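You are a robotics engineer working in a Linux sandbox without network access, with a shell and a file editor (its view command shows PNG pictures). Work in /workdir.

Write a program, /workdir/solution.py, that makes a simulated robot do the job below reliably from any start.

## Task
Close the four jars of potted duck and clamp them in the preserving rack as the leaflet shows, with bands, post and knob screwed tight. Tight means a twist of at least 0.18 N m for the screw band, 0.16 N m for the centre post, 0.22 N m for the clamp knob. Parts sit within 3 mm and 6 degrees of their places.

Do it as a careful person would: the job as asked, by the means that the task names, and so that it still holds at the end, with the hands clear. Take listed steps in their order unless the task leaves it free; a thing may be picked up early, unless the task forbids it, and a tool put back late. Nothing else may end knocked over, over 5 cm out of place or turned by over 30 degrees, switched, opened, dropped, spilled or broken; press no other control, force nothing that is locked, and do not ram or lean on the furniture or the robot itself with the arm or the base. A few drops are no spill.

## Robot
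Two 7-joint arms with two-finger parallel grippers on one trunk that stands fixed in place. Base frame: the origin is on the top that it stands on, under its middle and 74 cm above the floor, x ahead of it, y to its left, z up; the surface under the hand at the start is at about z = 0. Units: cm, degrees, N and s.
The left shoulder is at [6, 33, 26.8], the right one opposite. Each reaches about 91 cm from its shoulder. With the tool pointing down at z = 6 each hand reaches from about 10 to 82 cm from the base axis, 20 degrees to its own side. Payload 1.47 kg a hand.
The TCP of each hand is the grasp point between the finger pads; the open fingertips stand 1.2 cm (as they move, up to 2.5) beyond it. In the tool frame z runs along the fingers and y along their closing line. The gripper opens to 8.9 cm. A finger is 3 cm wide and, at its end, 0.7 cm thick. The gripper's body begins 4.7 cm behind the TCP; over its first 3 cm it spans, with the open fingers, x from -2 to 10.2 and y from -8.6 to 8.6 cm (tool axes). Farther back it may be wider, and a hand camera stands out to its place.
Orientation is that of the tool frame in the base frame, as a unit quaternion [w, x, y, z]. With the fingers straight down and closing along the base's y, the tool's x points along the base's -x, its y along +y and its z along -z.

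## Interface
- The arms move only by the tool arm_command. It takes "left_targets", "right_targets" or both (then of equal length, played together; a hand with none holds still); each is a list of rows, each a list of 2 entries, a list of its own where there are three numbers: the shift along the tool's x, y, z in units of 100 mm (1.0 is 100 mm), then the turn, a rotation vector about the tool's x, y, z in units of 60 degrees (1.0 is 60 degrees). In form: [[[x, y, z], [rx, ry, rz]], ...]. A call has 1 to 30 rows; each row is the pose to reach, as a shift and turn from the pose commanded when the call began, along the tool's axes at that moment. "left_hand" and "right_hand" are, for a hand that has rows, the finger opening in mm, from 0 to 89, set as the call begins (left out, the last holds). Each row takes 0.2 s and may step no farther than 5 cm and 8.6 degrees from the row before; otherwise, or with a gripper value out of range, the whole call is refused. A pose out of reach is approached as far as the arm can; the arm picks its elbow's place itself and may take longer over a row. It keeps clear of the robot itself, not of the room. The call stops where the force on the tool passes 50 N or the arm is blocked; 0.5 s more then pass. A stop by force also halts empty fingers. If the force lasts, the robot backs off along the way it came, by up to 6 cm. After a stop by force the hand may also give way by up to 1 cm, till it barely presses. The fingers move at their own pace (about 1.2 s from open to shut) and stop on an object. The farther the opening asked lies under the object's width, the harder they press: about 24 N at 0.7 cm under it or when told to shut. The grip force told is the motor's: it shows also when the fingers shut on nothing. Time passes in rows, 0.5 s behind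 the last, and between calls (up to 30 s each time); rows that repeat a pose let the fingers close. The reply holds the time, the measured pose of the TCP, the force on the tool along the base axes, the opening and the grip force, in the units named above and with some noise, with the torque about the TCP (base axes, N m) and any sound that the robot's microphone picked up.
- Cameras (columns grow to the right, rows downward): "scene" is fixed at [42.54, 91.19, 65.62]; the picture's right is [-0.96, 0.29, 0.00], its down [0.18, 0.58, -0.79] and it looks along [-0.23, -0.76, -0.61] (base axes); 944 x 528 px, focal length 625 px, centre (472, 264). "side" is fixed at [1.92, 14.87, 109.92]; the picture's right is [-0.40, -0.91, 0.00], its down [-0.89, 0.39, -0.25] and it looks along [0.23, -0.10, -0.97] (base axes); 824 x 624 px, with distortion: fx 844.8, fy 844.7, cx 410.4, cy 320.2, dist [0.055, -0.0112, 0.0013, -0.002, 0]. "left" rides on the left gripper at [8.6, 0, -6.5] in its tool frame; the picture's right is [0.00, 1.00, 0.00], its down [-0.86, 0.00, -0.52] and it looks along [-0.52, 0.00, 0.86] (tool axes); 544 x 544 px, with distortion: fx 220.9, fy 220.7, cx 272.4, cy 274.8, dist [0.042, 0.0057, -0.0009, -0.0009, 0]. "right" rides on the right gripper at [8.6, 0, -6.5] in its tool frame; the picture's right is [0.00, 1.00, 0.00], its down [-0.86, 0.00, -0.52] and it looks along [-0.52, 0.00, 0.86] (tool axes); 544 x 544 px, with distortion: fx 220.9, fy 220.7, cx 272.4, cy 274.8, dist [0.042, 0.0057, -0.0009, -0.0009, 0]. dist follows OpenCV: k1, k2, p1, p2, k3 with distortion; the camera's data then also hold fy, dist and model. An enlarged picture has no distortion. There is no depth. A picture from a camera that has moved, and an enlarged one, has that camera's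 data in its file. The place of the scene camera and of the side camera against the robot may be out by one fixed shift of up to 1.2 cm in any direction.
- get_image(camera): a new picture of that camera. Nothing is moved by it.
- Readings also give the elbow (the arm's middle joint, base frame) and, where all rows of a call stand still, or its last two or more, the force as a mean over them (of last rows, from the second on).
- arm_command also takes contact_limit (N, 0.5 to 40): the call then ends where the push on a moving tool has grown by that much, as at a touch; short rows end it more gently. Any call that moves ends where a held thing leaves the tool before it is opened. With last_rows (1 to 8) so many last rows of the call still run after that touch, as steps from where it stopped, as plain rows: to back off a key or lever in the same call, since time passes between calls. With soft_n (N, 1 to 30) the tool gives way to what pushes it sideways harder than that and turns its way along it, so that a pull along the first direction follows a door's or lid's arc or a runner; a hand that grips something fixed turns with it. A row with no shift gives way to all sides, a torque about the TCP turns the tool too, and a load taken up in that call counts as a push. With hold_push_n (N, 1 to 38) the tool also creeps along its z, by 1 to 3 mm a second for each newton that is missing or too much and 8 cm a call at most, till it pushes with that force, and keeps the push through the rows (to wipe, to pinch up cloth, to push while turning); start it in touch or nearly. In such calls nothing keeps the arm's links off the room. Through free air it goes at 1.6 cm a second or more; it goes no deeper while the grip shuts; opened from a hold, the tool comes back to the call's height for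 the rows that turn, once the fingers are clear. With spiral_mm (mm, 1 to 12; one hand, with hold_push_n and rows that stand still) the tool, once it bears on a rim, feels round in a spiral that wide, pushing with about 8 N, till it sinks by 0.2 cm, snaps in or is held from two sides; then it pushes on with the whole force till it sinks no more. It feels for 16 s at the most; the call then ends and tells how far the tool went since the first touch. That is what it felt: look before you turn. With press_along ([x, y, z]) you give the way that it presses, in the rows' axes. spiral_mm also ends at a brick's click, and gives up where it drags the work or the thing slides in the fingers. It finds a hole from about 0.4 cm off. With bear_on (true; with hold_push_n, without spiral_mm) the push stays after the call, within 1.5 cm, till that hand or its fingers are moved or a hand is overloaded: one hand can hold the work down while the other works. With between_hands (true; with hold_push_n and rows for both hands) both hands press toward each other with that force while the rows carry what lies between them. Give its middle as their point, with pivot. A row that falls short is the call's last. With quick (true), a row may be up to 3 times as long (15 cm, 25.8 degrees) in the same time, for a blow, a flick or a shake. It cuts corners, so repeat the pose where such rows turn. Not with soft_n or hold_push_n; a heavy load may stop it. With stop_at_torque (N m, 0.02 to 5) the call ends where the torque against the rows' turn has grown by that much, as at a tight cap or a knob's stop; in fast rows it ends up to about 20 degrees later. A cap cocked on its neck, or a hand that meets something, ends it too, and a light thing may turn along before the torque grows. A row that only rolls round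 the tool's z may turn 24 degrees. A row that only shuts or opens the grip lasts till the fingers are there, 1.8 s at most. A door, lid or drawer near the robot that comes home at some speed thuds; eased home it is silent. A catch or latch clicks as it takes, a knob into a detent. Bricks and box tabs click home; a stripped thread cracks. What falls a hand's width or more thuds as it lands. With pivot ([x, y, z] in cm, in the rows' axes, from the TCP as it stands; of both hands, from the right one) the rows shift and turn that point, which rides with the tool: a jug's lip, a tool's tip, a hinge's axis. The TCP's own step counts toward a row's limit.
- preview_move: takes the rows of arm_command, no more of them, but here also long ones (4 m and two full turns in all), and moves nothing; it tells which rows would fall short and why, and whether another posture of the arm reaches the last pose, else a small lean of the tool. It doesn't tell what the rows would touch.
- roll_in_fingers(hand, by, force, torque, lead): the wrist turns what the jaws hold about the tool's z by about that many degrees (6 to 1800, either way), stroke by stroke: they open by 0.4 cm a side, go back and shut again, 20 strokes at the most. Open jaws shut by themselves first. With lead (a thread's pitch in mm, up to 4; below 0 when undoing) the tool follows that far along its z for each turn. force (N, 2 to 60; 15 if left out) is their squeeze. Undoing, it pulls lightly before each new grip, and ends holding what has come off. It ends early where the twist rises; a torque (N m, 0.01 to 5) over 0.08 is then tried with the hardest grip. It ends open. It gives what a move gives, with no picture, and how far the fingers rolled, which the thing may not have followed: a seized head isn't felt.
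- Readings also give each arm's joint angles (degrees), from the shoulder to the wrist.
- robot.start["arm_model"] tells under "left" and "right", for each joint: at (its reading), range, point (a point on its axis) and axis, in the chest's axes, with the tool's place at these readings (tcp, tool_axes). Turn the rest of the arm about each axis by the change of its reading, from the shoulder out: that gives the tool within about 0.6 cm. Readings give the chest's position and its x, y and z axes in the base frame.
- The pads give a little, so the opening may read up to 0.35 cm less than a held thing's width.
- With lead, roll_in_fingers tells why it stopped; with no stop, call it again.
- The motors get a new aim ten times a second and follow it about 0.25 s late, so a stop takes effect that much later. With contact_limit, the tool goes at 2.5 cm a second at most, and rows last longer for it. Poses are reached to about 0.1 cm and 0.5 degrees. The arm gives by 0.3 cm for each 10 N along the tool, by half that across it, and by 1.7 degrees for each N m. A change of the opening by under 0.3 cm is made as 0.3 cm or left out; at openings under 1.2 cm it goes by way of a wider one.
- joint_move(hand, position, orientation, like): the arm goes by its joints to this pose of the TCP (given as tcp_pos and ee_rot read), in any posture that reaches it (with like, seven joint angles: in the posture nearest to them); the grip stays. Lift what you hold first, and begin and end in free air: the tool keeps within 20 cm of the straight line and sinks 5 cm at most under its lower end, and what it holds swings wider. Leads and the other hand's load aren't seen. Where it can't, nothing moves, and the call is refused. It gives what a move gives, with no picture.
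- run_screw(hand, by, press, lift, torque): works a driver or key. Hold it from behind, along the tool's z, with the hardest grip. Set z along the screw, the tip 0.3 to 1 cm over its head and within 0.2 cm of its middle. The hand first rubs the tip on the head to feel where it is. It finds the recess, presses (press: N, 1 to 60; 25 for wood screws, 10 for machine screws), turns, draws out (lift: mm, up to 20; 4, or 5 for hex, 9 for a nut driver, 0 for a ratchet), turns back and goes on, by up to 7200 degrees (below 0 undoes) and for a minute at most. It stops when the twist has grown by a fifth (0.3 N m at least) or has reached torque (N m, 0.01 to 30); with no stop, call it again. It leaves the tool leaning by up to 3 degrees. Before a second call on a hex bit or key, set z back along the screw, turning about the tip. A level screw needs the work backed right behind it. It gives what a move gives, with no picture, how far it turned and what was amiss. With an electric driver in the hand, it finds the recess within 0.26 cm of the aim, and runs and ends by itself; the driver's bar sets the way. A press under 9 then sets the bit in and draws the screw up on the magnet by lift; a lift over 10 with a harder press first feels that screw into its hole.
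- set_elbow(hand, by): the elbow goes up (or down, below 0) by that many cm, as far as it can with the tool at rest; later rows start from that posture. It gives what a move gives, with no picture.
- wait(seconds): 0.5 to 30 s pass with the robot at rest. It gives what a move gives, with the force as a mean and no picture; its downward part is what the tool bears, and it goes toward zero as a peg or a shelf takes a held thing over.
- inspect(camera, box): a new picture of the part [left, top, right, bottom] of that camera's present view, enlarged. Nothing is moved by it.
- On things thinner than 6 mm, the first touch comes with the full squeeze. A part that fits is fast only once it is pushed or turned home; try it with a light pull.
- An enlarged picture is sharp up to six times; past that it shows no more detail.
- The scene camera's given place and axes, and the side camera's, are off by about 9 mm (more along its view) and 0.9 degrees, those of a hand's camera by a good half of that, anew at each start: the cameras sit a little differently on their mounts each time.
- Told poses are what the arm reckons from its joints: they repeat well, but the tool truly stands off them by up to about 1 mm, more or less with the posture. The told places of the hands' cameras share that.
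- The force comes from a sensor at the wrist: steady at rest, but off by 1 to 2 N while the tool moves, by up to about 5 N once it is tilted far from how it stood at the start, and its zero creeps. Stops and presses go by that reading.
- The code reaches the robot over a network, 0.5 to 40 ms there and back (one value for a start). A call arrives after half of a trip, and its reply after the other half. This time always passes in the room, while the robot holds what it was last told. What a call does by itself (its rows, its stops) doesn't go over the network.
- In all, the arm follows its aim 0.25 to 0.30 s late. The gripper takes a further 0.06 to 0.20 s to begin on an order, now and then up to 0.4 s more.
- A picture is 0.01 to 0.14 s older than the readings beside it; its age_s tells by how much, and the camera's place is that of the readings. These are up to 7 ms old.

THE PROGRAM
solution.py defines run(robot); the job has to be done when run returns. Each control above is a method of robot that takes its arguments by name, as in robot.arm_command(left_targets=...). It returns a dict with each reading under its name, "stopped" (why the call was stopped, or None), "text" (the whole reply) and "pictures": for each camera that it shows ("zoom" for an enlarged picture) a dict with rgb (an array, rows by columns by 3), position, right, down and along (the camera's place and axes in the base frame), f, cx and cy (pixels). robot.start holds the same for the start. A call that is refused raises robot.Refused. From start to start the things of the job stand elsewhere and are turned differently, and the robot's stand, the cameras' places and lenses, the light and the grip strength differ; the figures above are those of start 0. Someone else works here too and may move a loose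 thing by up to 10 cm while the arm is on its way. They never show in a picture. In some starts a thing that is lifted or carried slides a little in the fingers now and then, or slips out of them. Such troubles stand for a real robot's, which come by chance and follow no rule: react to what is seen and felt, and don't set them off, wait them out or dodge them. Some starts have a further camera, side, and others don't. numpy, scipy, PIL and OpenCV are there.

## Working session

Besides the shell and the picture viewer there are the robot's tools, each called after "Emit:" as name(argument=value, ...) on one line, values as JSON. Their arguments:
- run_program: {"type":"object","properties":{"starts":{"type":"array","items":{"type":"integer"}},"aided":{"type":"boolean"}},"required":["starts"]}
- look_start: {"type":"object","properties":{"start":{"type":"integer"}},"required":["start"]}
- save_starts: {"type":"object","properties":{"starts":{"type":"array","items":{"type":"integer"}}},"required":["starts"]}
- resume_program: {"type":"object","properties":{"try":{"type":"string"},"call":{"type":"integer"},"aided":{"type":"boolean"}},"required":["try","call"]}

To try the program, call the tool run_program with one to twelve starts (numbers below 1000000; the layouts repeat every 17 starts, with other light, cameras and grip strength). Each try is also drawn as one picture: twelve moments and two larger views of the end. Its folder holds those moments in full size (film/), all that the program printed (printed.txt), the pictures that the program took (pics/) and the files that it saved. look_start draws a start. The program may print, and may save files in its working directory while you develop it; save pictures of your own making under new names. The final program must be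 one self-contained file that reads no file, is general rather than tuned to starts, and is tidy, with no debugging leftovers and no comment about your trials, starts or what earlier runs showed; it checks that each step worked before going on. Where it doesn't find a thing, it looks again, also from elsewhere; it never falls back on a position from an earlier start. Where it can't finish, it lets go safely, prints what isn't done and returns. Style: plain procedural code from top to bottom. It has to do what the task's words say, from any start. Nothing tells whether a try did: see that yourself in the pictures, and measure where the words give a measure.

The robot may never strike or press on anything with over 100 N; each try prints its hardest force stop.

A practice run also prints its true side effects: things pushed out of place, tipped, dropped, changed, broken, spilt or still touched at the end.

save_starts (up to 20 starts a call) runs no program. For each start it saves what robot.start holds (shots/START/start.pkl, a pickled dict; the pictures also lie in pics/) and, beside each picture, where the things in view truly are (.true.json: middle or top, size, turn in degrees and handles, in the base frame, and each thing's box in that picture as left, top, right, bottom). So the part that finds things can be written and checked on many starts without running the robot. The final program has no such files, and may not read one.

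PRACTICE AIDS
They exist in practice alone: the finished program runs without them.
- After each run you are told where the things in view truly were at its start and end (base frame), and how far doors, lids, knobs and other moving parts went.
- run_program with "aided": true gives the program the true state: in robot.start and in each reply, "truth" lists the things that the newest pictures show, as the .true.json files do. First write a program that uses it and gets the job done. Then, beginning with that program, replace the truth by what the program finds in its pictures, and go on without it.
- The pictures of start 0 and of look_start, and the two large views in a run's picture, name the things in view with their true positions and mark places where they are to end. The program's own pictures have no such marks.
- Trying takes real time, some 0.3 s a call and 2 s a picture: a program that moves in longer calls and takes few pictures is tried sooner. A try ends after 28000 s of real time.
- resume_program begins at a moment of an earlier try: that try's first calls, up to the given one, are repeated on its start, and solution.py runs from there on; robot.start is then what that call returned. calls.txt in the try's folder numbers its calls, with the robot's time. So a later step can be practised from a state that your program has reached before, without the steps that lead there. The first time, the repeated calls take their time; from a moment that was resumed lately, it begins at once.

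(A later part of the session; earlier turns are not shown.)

```bash
cd /workdir && wc -l dev/main.py && sed -n 1,420p dev/main.py
```

```text
1362 dev/main.py
"""Closes four jars of potted duck and clamps them in the preserving rack.

Lengths are in cm and angles in degrees. A pose is a 4 x 4 matrix; a part's own frame has its
origin in the middle of its underside and z along its axis.
"""
import cv2
import numpy as np
from numpy.linalg import inv, norm
from scipy.optimize import least_squares
from scipy.spatial.transform import Rotation

X, Y, Z = 0, 1, 2
OTHER = {"left": "right", "right": "left"}
SIDE = {"left": 1, "right": -1}

# The arms.
SHOULDER = {"left": np.array([6.0, 33.0, 26.8]), "right": np.array([6.0, -33.0, 26.8])}
JOINT_SIGN = {"left": np.array([-1, 1, -1, 1, -1, 1, -1]), "right": np.ones(7)}
JOINT_LOW = np.array([-171, -80, -171, 30, -171, -90, -170])
JOINT_HIGH = np.array([171, 114, 171, 177, 171, 174, 170])
UPPER_ARM = np.array([5.25, 0, 29.3])
FOREARM = np.array([-7.75, 0, 34.25])
WRIST = np.array([-7.6, 0, 24.7])
FLANGE = np.diag([-1.0, -1.0, 1.0])
HOVER = 22
BLOCKED = 100

# The rack.
PLATE = 0.66
RINGS = [(4.3, 4.3), (-4.3, 4.3), (-4.3, -4.3), (4.3, -4.3)]
HOLES = [(1.4 * i, 1.4 * j) for i in range(-6, 7) for j in range(-6, 7) if 1.2 < np.hypot(i, j) < 6.4]
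CROSS_ARM = np.array([(0.3, 1.8), (4.88, 6.37), (6.37, 4.88), (1.8, 0.3)])
CROSS_EDGES = [[(*start * flip, 0.33), (*end * flip, 0.33)] for start, end in zip(CROSS_ARM, CROSS_ARM[1:])
               for flip in ((1, 1), (1, -1), (-1, 1), (-1, -1))]

# How things look. circles: (x, y, radius, height); walls: (radius, low, high) of cylinders whose
# sides show; opaque: (x, y, inner radius, outer radius, low, high) of tubes that hide edges;
# face: (radius, height) of a ring on the top face, where the colour is taken; fallen: the look to an
# eye that is lower than the slope given with it.
LOOKS = {
    "rack": dict(
        circles=[(0, 0, 9.75, PLATE)] + [(x, y, r, 2.06) for x, y in RINGS for r in (2.86, 2.98)]
        + [(x, y, 0.17, PLATE) for x, y in HOLES],
        opaque=[(x, y, 2.69, 2.98, PLATE, 2) for x, y in RINGS], face=(9.3, PLATE)),
    "leaflet": dict(
        lines=[[(0, -21.4, 0.2), (0, 21.4, 0.2)]] + [[(0, y, 0.2), (6, y, 9)] for y in (-21.4, 0, 21.4)],
        face=(0, 0)),
    "cross": dict(
        circles=[(0, 0, 0.33, 1.8), (0, 0, 1.68, 1.75)], lines=CROSS_EDGES,
        opaque=[(0, 0, -1, 1.68, 0, 1.75)], face=(1.0, 1.8)),
    "knob": dict(
        circles=[(0, 0, 0.32, 2.1), (0, 0, 1.85, 2.1), (0, 0, 1.87, 0.7)],
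        opaque=[(0, 0, -1, 1.85, 0.7, 2.1)], face=(1.1, 2.1),
        fallen=dict(
            slope=0, circles=[(0, 0, 0.42, 0), (0, 0, 0.86, 0), (0, 0, 0.89, 0.68), (0, 0, 1.86, 0.68), (0, 0, 1.86, 2.1)],
            opaque=[(0, 0, -1, 1.85, 0.7, 2.1), (0, 0, -1, 0.86, 0, 0.7)])),
    "band": dict(
        circles=[(0, 0, 1.576, 2.1), (0, 0, 2.548, 2.04), (0, 0, 2.55, 0.08)], walls=[(2.545, 0, 2)],
        opaque=[(0, 0, 1.58, 2.5, 1.8, 2.04), (0, 0, 2.25, 2.54, 0, 2)], face=(2.05, 2.1),
        fallen=dict(
            slope=0, circles=[(0, 0, 2.52, 0), (0, 0, 2.4, 0), (0, 0, 2.29, 0.13), (0, 0, 1.578, 1.87), (0, 0, 2.548, 2.04)],
            walls=[(2.545, 0, 2)], opaque=[(0, 0, 1.58, 2.5, 1.9, 2.04), (0, 0, 2.3, 2.54, 0.1, 2)])),
    "jar": dict(
        circles=[(0, 0, 1.92, 6.2), (0, 0, 1.94, 7.2), (0, 0, 2.245, 7.2), (0, 0, 2.245, 5.8),
                 (0, 0, 2.45, 4.92), (0, 0, 2.6, 0.15)], walls=[(2.59, 0.3, 5.2)],
        opaque=[(0, 0, -1, 2.44, 0, 4.92), (0, 0, -1, 2.24, 4.92, 5.8), (0, 0, -1, 1.92, 5.8, 6.2)],
        face=(1.2, 5.8),
        fallen=dict(
            slope=0.8, circles=[(0, 0, 2.24, 7.2), (0, 0, 1.92, 6.2), (0, 0, 2.42, 4.8), (0, 0, 2.34, 0.4), (0, 0, 2.6, 0.15)],
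            walls=[(2.6, 0.3, 5.2), (2.4, 0.5, 4.8), (2.245, 5.9, 7.1)],
            opaque=[(0, 0, -1, 2.35, 0.4, 4.8), (0, 0, -1, 2.2, 4.8, 5.5), (0, 0, -1, 1.92, 5.5, 6.2)])),
    "lid": dict(
        circles=[(0, 0, 2.217, 1.25), (0, 0, 2.235, 0.8), (0, 0, 1.868, 0.8), (0, 0, 1.75, 0),
                 (0, 0, 2.25, 0.64)],
        opaque=[(0, 0, 1.8, 2.25, 0, 0.78)], face=(1.0, 1.3),
        fallen=dict(
            slope=0, circles=[(0, 0, 1.74, 0), (0, 0, 1.88, 0.62), (0, 0, 2.25, 0.62), (0, 0, 2.22, 1.25)],
            opaque=[(0, 0, -1, 2.24, 0.64, 1.25), (0, 0, -1, 1.86, 0.15, 0.62)])),
    "post": dict(
        circles=[(0, 0, 1.21, 8), (0, 0, 0.2, 11), (0, 0, 0.29, 8), (0, 0, 1.245, 5.1), (0, 0, 0.91, 1.45),
                 (0, 0, 0.9, 0)], walls=[(0.9, 0, 5.1), (1.245, 5.1, 8), (0.29, 8, 11)],
        opaque=[(0, 0, -1, 0.9, 0, 5.1), (0, 0, -1, 1.22, 5.1, 8), (0, 0, -1, 0.29, 8, 10.9)], face=(0.8, 8)),
}
SEAL = (2.06, 0.62)

# How parts are handled. body: (radius, low, high) of the cylinders that they fill; width and at: the width
# and the height at which they are gripped; bite: how far the fingertips reach past that; slant: the steepest
# grip; entry and rest: how far over its final place a part first meets its seat, and how far over it it
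# rests before it is screwed; tight: the twist asked for (N m); sure: the score that a picture has to give.
PARTS = {
    "rack": dict(count=1, body=[(9.8, 0, 0.7)], sure=0.45),
    "post": dict(count=1, body=[(1.25, 0, 8), (0.3, 8, 11)], width=2.5, at=6.4, bite=1.2, slant=60,
                 entry=1.45, rest=0.4, tight=0.16, sure=0.55),
    "jar": dict(count=4, body=[(2.6, 0, 7.2)], width=5.2, at=4.4, bite=1.6, slant=60, entry=1.45, rest=0, sure=0.5),
    "lid": dict(count=4, body=[(2.25, 0, 1.3)], width=4.5, at=1, bite=0.5, slant=45, entry=0.65, rest=0, sure=0.55),
    "band": dict(count=4, body=[(2.55, 0, 2.1)], width=5.1, at=1.3, bite=1, slant=30,
                 entry=1.85, rest=0.55, tight=0.18, sure=0.65),
    "cross": dict(count=1, body=[(8, 0, 0.5), (1.7, 0, 1.8)], width=3.4, at=1.2, bite=0.55, slant=20,
                  entry=2.9, rest=0, sure=0.6),
    "knob": dict(count=1, body=[(1.9, 0, 2.1)], width=3.8, at=1.4, bite=1, slant=30,
                 entry=1.1, rest=0.7, tight=0.22, sure=0.6),
    "leaflet": dict(count=1, body=[], sure=0.55),
}
PITCHES = (0, 10, -10, 20, -20, 30, -30, 45, -45, 60, -60)
STEEP_PITCHES = (180, 165, -165, 150, -150, 120, -120, 90, -90)
MEETING = (38, 0, 27)
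STROKE = 30
HEAVY = 7
DIRECTIONS = 12

rig = {}
things = []


# ---------------------------------------------------------------- poses

def spin(axis, degrees):
    """Rotation matrices about a coordinate axis."""
    angle = np.radians(degrees)
    i, j = (axis + 1) % 3, (axis + 2) % 3
    matrix = np.zeros(np.shape(angle) + (3, 3))
    matrix[..., axis, axis] = 1
    matrix[..., i, i] = matrix[..., j, j] = np.cos(angle)
    matrix[..., j, i] = np.sin(angle)
    matrix[..., i, j] = -np.sin(angle)
    return matrix


def frame(position=(0, 0, 0), rotation=np.eye(3)):
    position = np.asarray(position, float)
    pose = np.zeros(np.broadcast_shapes(position.shape[:-1], rotation.shape[:-2]) + (4, 4))
    pose[..., :3, :3], pose[..., :3, 3], pose[..., 3, 3] = rotation, position, 1
    return pose


def up(distance):
    return frame([0, 0, distance])


def turned(degrees, axis=Z):
    return frame(rotation=spin(axis, degrees))


def pointing(position, yaw, pitch=0):
    """A tool pose with the fingers down, the camera toward yaw and the fingers swung that way by pitch."""
    return frame(position, spin(Z, yaw) @ spin(X, 180) @ spin(Y, pitch))


def nudge(steps):
    """Poses from shifts and rotation vectors."""
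    steps = np.asarray(steps, float)
    return frame(steps[..., :3], Rotation.from_rotvec(steps[..., 3:], degrees=True).as_matrix())


def carry(pose, points):
    return points @ np.swapaxes(pose[..., :3, :3], -1, -2) + pose[..., None, :3, 3]


def lean(pose):
    """The angle between a pose's z and the vertical."""
    return np.degrees(np.arccos(np.clip(pose[..., Z, Z], -1, 1)))


def bearing(origin, target):
    return np.degrees(np.arctan2(target[Y] - origin[Y], target[X] - origin[X]))


def levelled(pose):
    """The pose tipped the least way to stand upright, lie flat or stand on its head."""
    heading = spin(Z, bearing((0, 0), pose[:3, Z]))
    return frame(pose[:3, 3], heading @ spin(Y, (45 - lean(pose)) % 90 - 45) @ heading.T @ pose[:3, :3])


def centre_of(kind, pose):
    return (pose @ up(PARTS[kind]["body"][-1][2] / 2))[..., :3, 3]


def top(thing):
    return carry(thing["pose"], np.array([[0, 0, LOOKS[thing["kind"]]["face"][1]]]))[0]


# ---------------------------------------------------------------- the arms' geometry

def forward(hand, joints):
    """The tool's pose and the balls (x, y, z, radius) that fill the arm, from its joint angles."""
    joints = np.asarray(joints) * JOINT_SIGN[hand]
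    links = [spin(Z, joints[..., 0])]
    for k in range(1, 7):
        links.append(links[-1] @ spin(Y if k % 2 else Z, joints[..., k]))
    elbow = SHOULDER[hand] + links[2] @ UPPER_ARM
    wrist = elbow + links[3] @ FOREARM
    centres = [elbow, SHOULDER[hand] + links[2] @ [0, 0, 21], wrist, wrist + links[5] @ [-7.6, 0, 3]]
    centres += [elbow + links[3] @ [-7.75, 0, length] for length in (5, 12, 19, 26)]
    centres = np.stack(centres, -2)
    radii = np.broadcast_to([7, 6, 6, 4.8, 5, 5, 5, 5.5], centres.shape[:-1])
    return frame(wrist + links[5] @ WRIST, links[6] @ FLANGE), np.concatenate([centres, radii[..., None]], -1)


def postures(hand, pose):
    """All the joint angles, in steps of the last joint, that bring the tool to a pose."""
    q7 = np.tile(np.arange(-170, 170, 1.5), 4)
    wrist_branch, shoulder_branch = np.repeat([[1, 1, -1, -1], [1, -1, 1, -1]], len(q7) // 4, axis=1)
    link6 = pose[:3, :3] @ FLANGE @ spin(Z, -q7)
    span = pose[:3, 3] - link6 @ WRIST - SHOULDER[hand]
    upper, fore = norm(UPPER_ARM), norm(FOREARM)
    straight = np.arccos(UPPER_ARM @ FOREARM / (upper * fore))
    with np.errstate(invalid="ignore"):
        q4 = np.degrees(straight + np.arccos(((span ** 2).sum(1) - upper ** 2 - fore ** 2) / (2 * upper * fore)))
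        span4 = spin(Y, -q4) @ UPPER_ARM + FOREARM
        span6 = np.einsum("nji,nj->ni", link6, span)
        sin5 = -span6[:, Y] / span4[:, X]
        cos5 = wrist_branch * np.sqrt(1 - sin5 ** 2)
    q5 = np.degrees(np.arctan2(sin5, cos5))
    q6 = np.degrees(np.arctan2(span4[:, X] * cos5, span4[:, Z]) - np.arctan2(span6[:, X], span6[:, Z]))
    q6 = (q6 + 180) % 360 - 180
    link3 = link6 @ spin(Y, -q6) @ spin(Z, -q5) @ spin(Y, -q4)
    q2 = shoulder_branch * np.degrees(np.arccos(np.clip(link3[:, Z, Z], -1, 1)))
    q1 = np.degrees(np.arctan2(shoulder_branch * link3[:, Y, Z], shoulder_branch * link3[:, X, Z]))
    q3 = np.degrees(np.arctan2(shoulder_branch * link3[:, Z, Y], -shoulder_branch * link3[:, Z, X]))
    joints = np.stack([q1, q2, q3, q4, q5, q6, q7], 1) * JOINT_SIGN[hand]
    return joints[((joints > JOINT_LOW) & (joints < JOINT_HIGH)).all(1)]


def finger_length(gap):
    """How far the fingertips stand beyond the TCP at an opening."""
    return np.sqrt(5.5 ** 2 - (gap / 2 - 0.9) ** 2) - 3.0


def gripper(gap):
    """The balls that fill the gripper, in the tool's frame."""
    half, tip = gap / 2, finger_length(gap)
    finger = [(x, half + 0.35, tip - 0.4, 0.4) for x in (-1.1, 0, 1.1)]
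    finger += [(x, half + out, tip - back, out) for x in (-0.85, 0.85) for out, back in ((0.55, 1.6), (0.7, 3))]
    finger += [(0, half + 1.4, tip - 4.3, 1.1), (0, half + 2.2, -3.8, 1.2), (0, half + 3, -5.6, 1.4),
               (0, 4.6, -7.5, 1.7), (0, 2.5, -6.6, 2.2), (0, 1.5, -9.5, 3.1), (-3.6, 0.8, -9.2, 1.7)]
    body = [(0, 0, -6.6, 2.2), (0, 0, -13, 3.9), (0, 0, -17, 4.2), (8.6, 0, -6.7, 1.8), (6, 0, -8.5, 1.2)]
    return np.array(finger + [(x, -y, z, r) for x, y, z, r in finger] + body)


def placed(poses, balls):
    """Balls carried to each of the poses."""
    centres = carry(poses, balls[:, :3])
    return np.concatenate([centres, np.broadcast_to(balls[:, 3:], centres.shape[:-1] + (1,))], -1)


# ---------------------------------------------------------------- keeping clear

def obstacles(hand, skip=(), other_joints=None):
    """What an arm must keep clear of, as poses and sizes (half x, half y, radius, low, high, rounding)."""
    blocks = [(frame(), (200, 200, 0, -9, 0, 0)), (frame([78, 0, 0]), (10, 200, 0, 0, 200, 0)),
              (frame(), (0, 0, 2.2, 0, 150, 0)), (frame(), (0, 0, 5, 0, 10, 0)),
              (frame([-2.5, 0, 0]), (10.5, 3, 0, 9.5, 14, 0))]
    for shoulder in SHOULDER.values():
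        base = frame([*shoulder[:2], 0])
        blocks += [(base, (0, 0, 6.4, 0, 2, 0)), (base, (0, 0, 5, 0, 20, 0)), (base, (0, 0, 7.5, 20, 34, 0))]
    for thing in things:
        if thing["kind"] == "leaflet":
            blocks.append((thing["pose"] @ turned(34, Y) @ frame([5, 0, 0]), (5, 21.5, 0, 0, 31, 0)))
        elif not any(thing is skipped for skipped in skip):
            blocks += [(thing["pose"], (0, 0, *body, 0)) for body in PARTS[thing["kind"]]["body"]]
        if thing["kind"] == "rack":
            blocks += [(thing["pose"] @ frame([x, y, 0]), (0, 0, 3, 0, 2.1, 0)) for x, y in RINGS]
    other_tool, other_arm = forward(OTHER[hand], rig["parked"][OTHER[hand]] if other_joints is None else other_joints)
    upper_arm = np.linspace([*SHOULDER[OTHER[hand]], 14], [*other_arm[0, :3], 12], 4)
    for ball in np.r_[upper_arm, other_arm[2:] + (0, 0, 0, 1.5), placed(other_tool, gripper(5.2))]:
        blocks.append((frame(ball[:3]), (0, 0, 0, 0, 0, ball[3])))
    return inv(np.array([pose for pose, _ in blocks])), np.array([size for _, size in blocks], float)


def crowding(balls, around, margin):
    """A cost for each set of balls that grows as they come within the margin of obstacles."""
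    frames, sizes = around
    sets = len(balls)
    balls = balls.reshape(-1, 4)
    local, sizes = carry(frames, balls[:, :3]), sizes[:, None]
    flat = norm(np.maximum(np.abs(local[..., :2]) - sizes[..., :2], 0), axis=-1) - sizes[..., 2]
    tall = np.maximum(sizes[..., 3] - local[..., Z], local[..., Z] - sizes[..., 4])
    room = np.hypot(np.maximum(flat, 0), np.maximum(tall, 0)) - sizes[..., 5] - balls[:, 3]
    room = room.reshape(len(frames), sets, -1).min(2)
    return 4 * (np.clip(1 - room / margin, 0, 2) ** 2).max(0) + (np.clip(1 - room / margin, 0, 2) ** 2).sum(0) \
        + BLOCKED * (room.min(0) < -0.1)


def strain(hand, joints, around):
    """A cost for each posture: low with the elbow up, the joints off their limits and the arm in the clear."""
    poses, balls = forward(hand, joints)
    slack = np.minimum(joints - JOINT_LOW, JOINT_HIGH - joints)
    aside = joints[:, 0] * JOINT_SIGN[hand][0] - bearing(SHOULDER[hand], poses[0, :3, 3])
    return (0.015 * (np.abs(joints[:, 2]) + np.abs(joints[:, 4]) + np.abs(aside)) + 6 * (joints[:, 5] < 10)
            + 3 * (np.clip(1 - slack / 18, 0, 1) ** 2).sum(1) + crowding(balls, around, 5))


def hovering(pose):
    raised = pose.copy()
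    raised[..., Z, 3] = np.maximum(pose[..., Z, 3], HOVER)
    return raised


def best_way(hand, ways, gap, around, bias=0, roll=0, limit=BLOCKED):
    """Chooses among ways, each a list of tool poses from a hover inward.

    Returns the cost, the index of the way and the joint angles along it. With roll, the last joint has
    to be able to turn that far clockwise.
    """
    ways = np.asarray(ways)
    costs = bias + crowding(placed(ways, gripper(gap)), around, 2)
    best = (limit, None, None)
    for index in np.argsort(costs):
        if costs[index] >= best[0]:
            break
        inner, outer = postures(hand, ways[index, -1]), postures(hand, ways[index, 0])
        inner = inner[np.abs(inner[:, 6] + JOINT_SIGN[hand][6] * roll) < JOINT_HIGH[6] - 10 * (roll > 0)]
        if len(inner) and len(outer):
            apart = norm(inner[:, None] - outer, axis=2)
            outer = outer[apart.argmin(1)]
            total = costs[index] + strain(hand, inner, around) + 0.5 * strain(hand, outer, around) \
                + BLOCKED * (apart.min(1) > 90)
            k = total.argmin()
            if total[k] < best[0]:
                best = (total[k], index, (outer[k], inner[k]))
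    return best


def route(hand, target):
    """The postures to pass on the way to a target posture."""
    start = np.array(rig["now"][hand + "_joint angles"])
    around = obstacles(hand, other_joints=rig["now"][OTHER[hand] + "_joint angles"])
    balls = gripper(rig["now"][hand + "_finger_gap"])
    if rig["held"][hand]:
        part, grip = rig["held"][hand]
        load = [(0, 0, height, radius) for radius, low, high in PARTS[part["kind"]]["body"] for height in (low, high)]
        balls = np.concatenate([balls, placed(inv(grip), np.array(load))])
    halfway = forward(hand, (start + target) / 2)[0]
    middle = forward(hand, np.array([start, target]))[0][:, :3, 3].mean(0)
    routes = [[start, target]]
    for x, z in ((middle[X], middle[Z] + 3), (middle[X] + 8, middle[Z] + 3), (36, 30), (30, 38)):
        options = postures(hand, frame([x, middle[Y], z], halfway[:3, :3]))
        if len(options):
            routes.append([start, options[norm(options - (start + target) / 2, axis=1).argmin()], target])
    costs = []
    for stops in routes:
        poses, arm = forward(hand, np.linspace(stops[:-1], stops[1:], 13))
        tips = poses[..., :3, 3]
        bulge = norm(tips - np.linspace(tips[0], tips[-1], 13), axis=-1).max()
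        costs.append(len(stops) + 20 * (bulge > 17) + crowding(arm[None], around, 4)[0]
                     + crowding(placed(poses, balls)[None], around, 4)[0])
    return routes[int(np.argmin(costs))][1:]


# ---------------------------------------------------------------- moving

def order(control, **arguments):
    """Calls one of the robot's moving controls and returns why it stopped, if it did."""
    rig["now"] = getattr(rig["robot"], control)(**arguments)
    return rig["now"]["stopped"]


def tool(hand):
    w, x, y, z = rig["now"][hand + "_ee_rot"]
    return frame(rig["now"][hand + "_tcp_pos"], Rotation.from_quat([x, y, z, w]).as_matrix())


def steer(hand, steps, **options):
    """Moves the tool through steps, each a shift and a rotation vector from its present aim."""
    rows = [[(step[:3] / 10).tolist(), (step[3:] / 60).tolist()] for step in np.asarray(steps, float)]
    return order("arm_command", **{hand + "_targets": rows}, **options)


def as_step(pose):
    return np.r_[pose[:3, 3], Rotation.from_matrix(pose[:3, :3]).as_rotvec(degrees=True)]


def glide(hand, goal, pace=3.5, **options):
    """Moves the tool to a pose in a straight line."""
    step = as_step(inv(tool(hand)) @ goal)
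    count = int(min(max(norm(step[:3]) / pace, norm(step[3:]) / 7), 29)) + 1
    return steer(hand, np.linspace(0, 1, count + 1)[1:, None] * step, **options)


def set_gap(hand, gap):
    """Drives the fingers to an opening and returns the one that they reach."""
    steer(hand, np.zeros((1, 6)), **{hand + "_hand": round(10 * gap, 1)})
    return rig["now"][hand + "_finger_gap"]


def rise(hand):
    if tool(hand)[Z, 3] < HOVER - 2:
        glide(hand, hovering(tool(hand)))


def swing(hand, joints):
    """Moves an arm by its joints to a posture and returns why it stopped, if it did."""
    pose = forward(hand, joints)[0]
    x, y, z, w = Rotation.from_matrix(pose[:3, :3]).as_quat().tolist()
    return order("joint_move", hand=hand, position=pose[:3, 3].tolist(), orientation=[w, x, y, z], like=joints.tolist())


def travel(hand, joints):
    """Takes an arm through free air to a posture; tells whether it got there."""
    rise(hand)
    if np.abs(joints - rig["now"][hand + "_joint angles"]).max() < 4:
        return True
    for _ in range(3):
        try:
            return not any(swing(hand, stop) for stop in route(hand, joints))
        except rig["robot"].Refused:
            outward = np.array([36, 16 * SIDE[hand], HOVER + 4]) - tool(hand)[:3, 3]
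            if glide(hand, frame(outward * min(1, 8 / norm(outward))) @ tool(hand), 2):
                break
    return False


def park(hand):
    return travel(hand, rig["parked"][hand])


def bring(hand, joints):
    """Parks the other arm and takes this one to a posture."""
    park(OTHER[hand])
    return travel(hand, joints)
```

```bash
cd /workdir && sed -n 420,880p dev/main.py
```

```text
    return travel(hand, joints)


def rest_posture(hand, pose):
    options = postures(hand, pose)
    return options[strain(hand, options, (inv(frame())[None], np.zeros((1, 6)))).argmin()]


# ---------------------------------------------------------------- pictures

def camera_pose(shot):
    return frame(shot["position"], np.stack([shot["right"], shot["down"], shot["along"]], 1))


def edge_distances(rgb):
    """For each direction of an edge, how far each pixel is from an edge that runs that way."""
    soft = cv2.GaussianBlur(np.sqrt(rgb.astype(np.float32) + 10), (0, 0), 1.3)
    across, down = cv2.Sobel(soft, -1, 1, 0), cv2.Sobel(soft, -1, 0, 1)
    channel = np.argmax(across ** 2 + down ** 2, 2)[..., None]
    across, down = (200 * np.take_along_axis(slope, channel, 2)[..., 0] for slope in (across, down))
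    floor = np.clip(2 * np.median(np.hypot(across, down)), 50, 120)
    edges = cv2.Canny(across.astype(np.int16), down.astype(np.int16), floor, 2 * floor, L2gradient=True) > 0
    direction = np.arctan2(across, -down) / np.pi * DIRECTIONS
    distances = np.zeros((DIRECTIONS,) + edges.shape, np.float16)
    for k in range(DIRECTIONS):
        alike = np.abs((direction - k + DIRECTIONS / 2) % DIRECTIONS - DIRECTIONS / 2) < 1.1
        distances[k] = np.minimum(cv2.distanceTransform((~(edges & alike)).astype(np.uint8), cv2.DIST_L2, 5), 250)
    return distances


def as_view(hand, shot):
    told = camera_pose(shot)
    return dict(pose=told @ rig["mount"][hand], tool=told @ inv(rig["lens"][hand]), rgb=shot["rgb"], f=shot["f"],
                centre=np.array([shot["cx"], shot["cy"]]), distances=edge_distances(shot["rgb"]))


def enlarged(hand, box):
    return rig["robot"].inspect(camera=hand, box=[int(edge) for edge in box])["pictures"]["zoom"]


def wide_view(hand):
    """One sharp picture of all that a hand's camera sees beyond the fingers, joined from six."""
    focal, centre, rgb = 640, 820, np.zeros((1060, 1640, 3), np.uint8)
    for left in (0, 177, 354):
        for upper in (0, 160):
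            shot = enlarged(hand, (left, upper, left + 190, upper + 190))
            scale = focal / shot["f"]
            shift = centre - scale * np.array([shot["cx"], shot["cy"]]) + (scale - 1) / 2
            cv2.warpAffine(shot["rgb"], np.c_[scale * np.eye(2), shift], rgb.shape[1::-1], rgb,
                           borderMode=cv2.BORDER_TRANSPARENT)
    return as_view(hand, dict(shot, rgb=rgb, f=focal, cx=centre, cy=centre))


def close_view(hand, kind, pose, margin=1.5):
    """An enlarged picture of the place where a thing is thought to be."""
    camera = rig["robot"].start["pictures"][hand]
    corners = [(x * (radius + margin), y * (radius + margin), height) for radius, low, high in PARTS[kind]["body"]
               for height in (low, high) for x, y in ((1, 0), (-1, 0), (0, 1), (0, -1))]
    seen = carry(inv(tool(hand) @ rig["lens"][hand] @ rig["mount"][hand]) @ pose, np.array(corners))
    rays = seen[:, :2] / np.maximum(seen[:, 2:], 1)
    at = rays * (1 + 0.045 * np.minimum((rays ** 2).sum(1, keepdims=True), 2)) * camera["f"] + (camera["cx"], camera["cy"])
    size = camera["rgb"].shape[0]
    half = np.clip(np.ptp(at, axis=0).max() / 2, 46, size / 2)
    middle = np.clip((at.min(0) + at.max(0)) / 2, half, size - half)
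    return as_view(hand, enlarged(hand, np.r_[middle - half, middle + half]))


def pixels(view, poses, points):
    seen = carry((inv(view["pose"]) @ poses).astype(np.float32), points.astype(np.float32))
    return seen[..., :2] / np.maximum(seen[..., 2:], 0.1) * np.float32(view["f"]) + view["centre"].astype(np.float32)


def outline(looks, eye):
    """Points and tangents of the edges that show to an eye in the thing's frame."""
    if "fallen" in looks and eye[Z] < looks["fallen"]["slope"] * norm(eye[:2]):
        looks = looks["fallen"]
    points, tangents = [], []
    for x, y, radius, height in looks.get("circles", []):
        angles = np.linspace(0, 2 * np.pi, int(min(4 + 16 * radius, 44)), endpoint=False) + 0.7 * height
        points.append(np.stack([x + radius * np.cos(angles), y + radius * np.sin(angles), 0 * angles + height], 1))
        tangents.append(np.stack([-np.sin(angles), np.cos(angles), 0 * angles], 1))
    lines = list(looks.get("lines", []))
    for radius, low, high in looks.get("walls", []):
        if norm(eye[:2]) > 1.5 * radius:
            for angle in np.arctan2(eye[Y], eye[X]) + np.array([-1, 1]) * np.arccos(radius / norm(eye[:2])):
                lines.append([(radius * np.cos(angle), radius * np.sin(angle), height) for height in (low, high)])
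    for start, end in np.array(lines):
        points.append(np.linspace(start, end, int(min(3 + 2.5 * norm(end - start), 42)))[1:-1])
        tangents.append(np.tile((end - start) / norm(end - start), (len(points[-1]), 1)))
    points, tangents = np.concatenate(points), np.concatenate(tangents)
    rays, shown = eye - points + 1e-6, np.ones(len(points), bool)
    for x, y, inner, outer, low, high in looks.get("opaque", []):
        reach = (np.linspace(low + 0.02, high - 0.02, 24)[:, None] - points[:, Z]) / rays[:, Z]
        radius = norm(points[:, :2] + reach[..., None] * rays[:, :2] - (x, y), axis=2)
        shown &= ~((reach > 0) & (reach < 1) & (radius > inner + 0.03) & (radius < outer - 0.03)).any(0)
    return points[shown], tangents[shown]


def support(view, poses, edges, slack):
    """For each pose, the share of an outline that lies on edges of the picture, within slack pixels."""
    points, tangents = edges
    at = pixels(view, poses, points)
    run = pixels(view, poses, points + 0.05 * tangents) - at
    direction = np.rint(np.arctan2(run[..., 1], run[..., 0]) / np.pi * DIRECTIONS).astype(int) % DIRECTIONS
    height, width = view["rgb"].shape[:2]
    column, row = np.clip(at[..., 0], 0, width - 1).astype(int), np.clip(at[..., 1], 0, height - 1).astype(int)
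    inside = (column > 0) & (column < width - 1) & (row > 0) & (row < height - 1)
    return (inside / (1 + (view["distances"][direction, row, column].astype(np.float32) / slack) ** 2)).mean(-1)


def fit(view, kind, pose, spread, tries=3, rounds=28):
    """The pose near a guess at which a thing's outline suits the picture best, and how well it does.

    spread tells how uncertain the guess is, as shifts of its top face and turns about it.
    """
    spread = np.maximum(spread, 1e-4)
    pivot = up(LOOKS[kind]["face"][1])
    scale = view["f"] / max((inv(view["pose"]) @ pose @ pivot)[Z, 3], 5)
    random = np.random.default_rng(0)
    results = []
    for attempt in range(tries):
        mean, cover, found = np.zeros(6), np.diag(spread ** 2), pose
        if attempt % 3 == 1:
            cover[3:5, 3:5] *= 0.01
        coarse = max(spread[X] * scale * (0.2 if attempt % 3 == 2 else 0.5), 2)
        for k, slack in enumerate(np.geomspace(coarse, 1.5, rounds)):
            if k % 7 == 0:
                edges = outline(LOOKS[kind], (inv(found) @ view["pose"])[:3, 3])
            steps = random.multivariate_normal(mean, cover, 240, check_valid="ignore")
            scores = support(view, pose @ pivot @ nudge(steps) @ inv(pivot), edges, slack)
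            scores -= 0.005 * ((steps / spread) ** 2).sum(1)
            best = steps[np.argsort(-scores)[:30]]
            cover = 0.3 * cover + 0.7 * (best - mean).T @ (best - mean) / len(best)
            mean = best.mean(0)
            found = pose @ pivot @ nudge(mean) @ inv(pivot)
        results.append((float(support(view, found, edges, 2)) - 0.005 * ((mean / spread) ** 2).sum(), attempt, found))
    score, _, found = max(results)
    return found, score


def colour_suits(view, kind, poses):
    """Whether the face that shows at each pose has the colour of that kind of thing."""
    kind = "seal" if kind == "lid" and (poses[..., Z, Z] < 0).all() else kind
    radius, height = SEAL if kind == "seal" else LOOKS[kind]["face"]
    ring = carry(turned(np.arange(0, 360, 45)), np.array([[radius, 0, height]]))[:, 0]
    at = pixels(view, poses, np.r_[ring, [[0, 0, height]]])
    at = np.clip(at, 0, np.array(view["rgb"].shape[1::-1]) - 1).astype(int)
    samples = view["rgb"][at[..., 1], at[..., 0]] + 1.0
    red, green, blue = np.moveaxis(np.median(samples[..., :-1, :], -2), -1, 0)
    hole = samples[..., -1, :].sum(-1) / (red + green + blue)
    grey = (green > 0.8 * red) & (green < 1.2 * red) & (blue > 0.75 * green)
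    return {"jar": (green > 0.75 * red) & (blue < 0.86 * green) & (blue > 0.25 * green),
            "lid": (green > 0.9 * red) & (blue > 0.76 * green) & (green > 80),
            "seal": (green < 0.68 * red) & (blue < 0.45 * red),
            "band": (blue < 0.45 * green) | ((red > 235) & (hole < 0.8)),
            "knob": (green < 0.5 * red) | ((red > 200) & (green < 0.85 * red) & (blue > 0.85 * green)),
            "post": grey, "cross": grey}.get(kind, red > 0)


def doubt(kind, shift, tilt):
    tilt = min(tilt, 1) if kind in ("rack", "leaflet") else tilt
    return [shift, shift, shift, tilt, tilt, 3 * (kind in ("rack", "cross", "leaflet"))]


def refit(view, kind, pose, shift):
    """Fits a thing that may be tilted, starting both from a guess and from that guess set level."""
    face = up(LOOKS[kind]["face"][1])
    guesses = (pose, levelled(pose @ face) @ inv(face))
    return max((fit(view, kind, guess, doubt(kind, shift, 10)) for guess in guesses), key=lambda each: each[1])


def candidates(view, kind, stances):
    """Poses that a thing of a kind may have in a wide view, each with its score.

    stances are the poses in which it may rest over a spot of the table.
    """
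    looks = LOOKS[kind]
    keyed = kind in ("rack", "cross")
    rims = dict(circles=[circle for circle in looks["circles"] if circle[:2] == (0, 0)]) if keyed else looks
    xs, ys = np.arange(42 if kind == "leaflet" else -9, 66, 0.35), np.arange(-60, 84, 0.35)
    spots = np.stack(np.meshgrid(xs, ys, 0, indexing="ij"), -1)[:, :, 0]
    face = stances[0] @ up(looks["face"][1])
    at = pixels(view, up(face[Z, 3]), spots)
    inside = ((at > 5) & (at < np.array(view["rgb"].shape[1::-1]) - 5)).all(2)
    slack = 0.25 * view["f"] / (view["pose"] - face)[Z, 3]
    scores = np.zeros((len(stances),) + inside.shape, np.float32)
    for stance, plane in zip(stances, scores):
        edges = [each[::2] for each in outline(rims, (inv(stance) @ up(50))[:3, 3])]
        plane[inside] = np.concatenate([support(view, poses, edges, slack) * colour_suits(view, kind, poses)
                                        for poses in np.array_split(frame(spots[inside]) @ stance, 30)])
    likeliest, scores = np.asarray(stances)[scores.argmax(0)], scores.max(0)
    peaks = (scores == cv2.dilate(scores, np.ones((9, 9)))) & (scores > 0.35)
    count = 1 if kind in ("rack", "leaflet") else PARTS[kind]["count"] + 8
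    found = []
    for pose in (frame(spots[peaks]) @ likeliest[peaks])[np.argsort(-scores[peaks])[:count]]:
        poses = pose @ turned(np.arange(-45, 45, 3.0) if keyed else np.zeros(1))
        pose = poses[support(view, poses, outline(looks, (inv(pose) @ view["pose"])[:3, 3]), slack).argmax()]
        found.append(fit(view, kind, pose, doubt(kind, 0.6, 12), rounds=21))
    return sorted(found, key=lambda each: -each[1])


# ---------------------------------------------------------------- finding things

def known(kind, fitted=False):
    return [thing for thing in things if thing["kind"] == kind and thing["fitted"] == fitted]


def forget(thing):
    things[:] = [each for each in things if each is not thing]


def covers(view, thing, point):
    """Whether a point lies, in a view, in front of or behind a thing."""
    ray = point - view["pose"][:3, 3]
    for radius, low, high in PARTS[thing["kind"]]["body"][-1:] if thing["kind"] == "cross" else PARTS[thing["kind"]]["body"]:
        axis = carry(thing["pose"], np.linspace([0, 0, low], [0, 0, high], 6)) - view["pose"][:3, 3]
        if norm(np.cross(axis, ray / norm(ray)), axis=1).min() < radius + 0.3:
            return True
    return False


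def printed(point):
    """Whether a point lies on or behind the leaflet, whose drawings look like the parts."""
    spots = [inv(leaflet["pose"]) @ np.r_[point, 1] for leaflet in known("leaflet")]
    return any(spot[X] > -0.5 and abs(spot[Y]) < 22 for spot in spots)


def new_thing(kind, pose, score):
    return dict(kind=kind, pose=pose, score=score, fitted=False, tight=False, lost=False, failures=[])


def look_around(hand, kinds):
    """Enters the things of these kinds that a hand's camera sees from where it is."""
    wide = wide_view(hand)
    for kind in kinds:
        for pose, score in candidates(wide, kind, [up(0 if kind in ("rack", "leaflet") else 0.45)]):
            thing = new_thing(kind, pose, score)
            same = [each for each in things if each["kind"] == kind and norm(top(each) - top(thing)) < 3]
            hidden = kind != "rack" and any(covers(wide, each, top(thing)) for each in things
                                            if each["kind"] not in (kind, "rack") and each["score"] > score - 0.1)
            if score < 0.45 or hidden or any(each["fitted"] or each["score"] > 0.7 for each in same):
                continue
            if kind != "leaflet":
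                if printed(top(thing)):
                    continue
                view = close_view(hand, kind, pose)
                thing["pose"], thing["score"] = refit(view, kind, pose, 0.4)
                if not colour_suits(view, kind, thing["pose"]) or abs(thing["pose"][Z, 3] - 0.5) > 2:
                    continue
            if thing["score"] > max([PARTS[kind]["sure"]] + [each["score"] for each in same]):
                for each in same:
                    forget(each)
                things.append(thing)
        spare = PARTS[kind]["count"] - len(known(kind, fitted=True))
        for thing in sorted(known(kind), key=lambda each: -each["score"])[spare:]:
            forget(thing)


def lookouts():
    """Tool poses that overlook the table: first from above, then from lower down and aslant."""
    high = [(hand, pointing([23, y, 44], 0, 14)) for hand, y in (("left", 16), ("left", 58), ("right", 2), ("right", -20))]
    low = [(hand, pointing([x, y, 32], yaw * SIDE[hand], 5))
           for hand, x, y, yaw in (("left", 38, 30, 60), ("left", 32, 60, -40), ("right", 40, -18, 50), ("right", 22, -6, -20))]
    return high + low


def missing(kinds):
    return [kind for kind in kinds if len(known(kind)) + len(known(kind, fitted=True)) < PARTS[kind]["count"]]


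def survey(kinds):
    """Looks from one place after another till all the things of these kinds are known."""
    for hand, pose in lookouts():
        if not missing(kinds):
            return
        if bring(hand, rest_posture(hand, pose)):
            look_around(hand, kinds)


def landings(kind):
    """Groups of stances in which a part may come to rest after a fall."""
    radius, height = PARTS[kind]["body"][0][0], PARTS[kind]["body"][-1][2]
    if kind in ("jar", "post"):
        return [[up(0.7)], turned(np.arange(0, 360, 10)) @ up(radius + 0.5) @ turned(90, Y) @ up(-height / 2)]
    ways = [frame(), up(height) @ turned(180, Y)] if "fallen" in LOOKS[kind] else [frame()]
    return [[up(level) @ way] for level in (1, 7.8) for way in ways]


def could_lie(hand, kind, pose):
    """Whether a lost part could be at a pose: in free room, and low down unless a jar bears it."""
    centre, height = centre_of(kind, pose), PARTS[kind]["body"][-1][2]
    alike = [norm(centre_of(kind, thing["pose"]) - centre) for thing in things if thing["kind"] == kind]
    jars = [norm((thing["pose"][:3, 3] - centre)[:2]) for thing in things if thing["kind"] == "jar"]
    crown = np.array([[[*centre[:2], centre[Z] + min(0.4 * height, 1), 0.2]]])
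    return (min(alike, default=9) > min(0.8 * height, 3) and crowding(crown, obstacles(hand), 1)[0] < BLOCKED
            and (centre[Z] < height / 2 + 3.5 or min(jars, default=9) < 4) and not printed(centre))


def look_for(hand, kind):
    """What a hand's camera sees that may be a lost part of a kind, however it lies."""
    wide = wide_view(hand)
    hints = [hint for stances in landings(kind) for hint in candidates(wide, kind, stances)
             if hint[1] > 0.45 and could_lie(hand, kind, hint[0])]
    finds = []
    for guess, _ in sorted(hints, key=lambda hint: -hint[1])[:8]:
        view = close_view(hand, kind, guess)
        pose, score = refit(view, kind, guess, 0.5)
        if score > PARTS[kind]["sure"] and colour_suits(view, kind, pose) and could_lie(hand, kind, pose):
            finds.append(new_thing(kind, pose, score + 0.07 * (lean(pose) > 120)))
    return finds


def search(hand, kind):
    """Enters a part that has been moved or has fallen, looking from where a hand is and then from elsewhere."""
    rise(hand)
    glide(hand, up(HOVER + 7 - tool(hand)[Z, 3]) @ tool(hand))
    finds = look_for(hand, kind)
    for hand, pose in lookouts():
        if all(find["score"] < 0.72 for find in finds) and bring(hand, rest_posture(hand, pose)):
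            finds += look_for(hand, kind)
    if finds:
        things.append(max(finds, key=lambda find: find["score"]))


def calibrate(hand, rack):
    """Finds how a hand's camera truly sits on its mount, from views of the rack all round the tool's axis."""
    around = obstacles(hand)
    heading = bearing(SHOULDER[hand], rack["pose"][:3, 3])
    for pitch in (0, 20, 40):
        aim = pointing(rack["pose"][:3, 3], heading, pitch)
        poses = [aim @ turned(roll) @ frame([-aside, 0, -distance])
                 for roll, aside, distance in ((-135, 0, 17), (-45, 0, 22), (45, 0, 17), (135, 0, 22), (80, 6, 20))]
        plans = [best_way(hand, [[pose]], 8.9, around) for pose in poses]
        if all(cost < 15 for cost, _, _ in plans):
            break
    cameras, sights = [], []
    for _, _, joints in plans:
        if joints and bring(hand, joints[0]):
            view = close_view(hand, "rack", rack["pose"])
            pose, score = fit(view, "rack", rack["pose"], [0.7, 0.7, 0.7, 1.5, 1.5, 2], rounds=35)
            if score > 0.55:
                cameras.append(view["pose"] @ inv(rig["mount"][hand]))
                sights.append(inv(view["pose"]) @ pose)
    if len(sights) < 4:
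        return False
    corners = np.array([(x, y, PLATE) for x in (-7, 7) for y in (-7, 7)])

    def errors(step):
        points = carry(np.array(cameras) @ nudge(step) @ np.array(sights), corners)
        return np.r_[(points - points.mean(0)).ravel(), (points[..., Z] - PLATE).ravel(), 0.04 * step]

    solution = least_squares(errors, np.zeros(6), loss="soft_l1", f_scale=0.05)
    if np.abs(solution.fun).max() > 0.25:
        return False
    rig["mount"][hand] = nudge(solution.x)
    rack["pose"] = levelled(cameras[0] @ rig["mount"][hand] @ sights[0])
    rack["pose"][Z, 3] = 0
    return True


def take_stock():
    """Calibrates both hand cameras on the rack and finds all the parts."""
    for hand in SIDE:
        for _ in range(3):
            survey(["rack"])
            if missing(["rack"]):
                raise RuntimeError("the rack is not to be seen")
            if calibrate(hand, known("rack")[0]):
                break
            forget(known("rack")[0])
        else:
            raise RuntimeError(f"the {hand} camera could not be calibrated")
    for hand, pose in lookouts()[:4]:
        if bring(hand, rest_posture(hand, pose)):
            look_around(hand, [kind for kind in LOOKS if kind != "rack"])
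    survey(list(LOOKS))


# ---------------------------------------------------------------- taking hold

def grips(kind, pitch):
    """The tool poses, in a part's frame, that hold it at a pitch, as deep as the table under it allows."""
    part = PARTS[kind]
    from_below = min(part["bite"], part["body"][-1][2] - part["at"] - 0.15)
    bite = np.interp(abs(pitch), (0, 45, 90, 180), (part["bite"], part["bite"] / 2, 0.7, from_below))
    yaws = np.arange(0, 360, 90 if kind == "cross" else 15)
    return turned(yaws) @ pointing([0, 0, part["at"]], 0, pitch) @ up(bite - finger_length(part["width"]))


def steep(grip):
    """Whether a grip is so far from a part's top that the hand could not set it upright."""
    return lean(grip) < 105


def standoff(kind):
    """From a grip back to where the fingertips are clear of the part."""
    part = PARTS[kind]
    return up(part["at"] - part["bite"] - part["body"][-1][2] - 1.5)


def shunned(hand, thing, poses):
    """A cost for tool poses that are like those in which a hand has failed with a thing."""
    cost = np.zeros(len(poses))
    for failed in [pose for each, pose in thing["failures"] if each == hand]:
        angles = Rotation.from_matrix((inv(failed) @ poses)[:, :3, :3]).magnitude()
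        cost += 1.5 + 5 * np.exp(-(angles / 0.6) ** 2)
    return cost


def fail(hand, thing, pose):
    thing["failures"].append((hand, pose))
    return False


def plan_hold(hand, thing, pitch, roll=0):
    """The best way for a hand to take hold of a thing at a pitch: its cost, the grip and the posture to start in."""
    kind = thing["kind"]
    holds = grips(kind, pitch)
    inner = thing["pose"] @ holds
    outer = inner @ standoff(kind)
    bias = 0.15 * min(abs(pitch), 180 - abs(pitch)) + shunned(hand, thing, inner)
    cost, index, joints = best_way(hand, np.stack([hovering(outer), outer, inner], 1), PARTS[kind]["width"] + 1.6,
                                   obstacles(hand, [thing]), bias, roll)
    return (cost, holds[index], joints[0]) if joints else (np.inf, None, None)


def plan_release(hand, thing, grip, goal):
    """The best way to bring a held thing to a goal: its cost, the goal as turned for it and the posture to start in."""
    kind = thing["kind"]
    goals = goal @ turned(np.arange(0, 360, 90 if kind == "cross" else 15))
    ways = np.stack([hovering(goals @ grip), up(PARTS[kind]["entry"] + 1.5) @ goals @ grip, goals @ grip], 1)
    cost, index, joints = best_way(hand, ways, PARTS[kind]["width"] + 1.2, obstacles(hand, [thing]),
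                                   shunned(hand, thing, ways[:, -1]))
    return (cost, goals[index], joints[0]) if joints else (np.inf, None, None)


def plan_passing(giver, thing, grip):
    """The best way to pass a held part to the other hand, which takes it from its top with the fingers crosswise.

    Returns the cost, the giver's posture, the taker's grip and the taker's posture to start in.
    """
    width, taker = PARTS[thing["kind"]]["width"], OTHER[giver]
    takes = np.array([take for take in grips(thing["kind"], 0) if abs(take[:3, Y] @ grip[:3, Y]) < 0.13])
    around = obstacles(giver, [thing])
    best = (np.inf, None, None, None)
    for tilt in (90, 60, 30, 0):
        for pose in frame(MEETING) @ turned(SIDE[giver] * tilt, X) @ turned(np.arange(0, 360, 30)):
            cost, _, giving = best_way(giver, [[pose @ grip @ up(-8), pose @ grip]], width, around)
            if giving and cost < best[0]:
                more, index, taking = best_way(taker, np.stack([pose @ takes @ up(-9), pose @ takes], 1), width + 1.6,
                                               obstacles(taker, [thing], giving[1]))
                if taking and cost + more < best[0]:
                    best = (cost + more, giving[1], takes[index], taking[0])
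    return best


def choose_hold(thing, goal):
    """The best hand, grip and starting posture for a thing that is to be carried to a goal, with their cost."""
    best = (np.inf, None)
    for pitch in PITCHES:
        for hand in SIDE:
```

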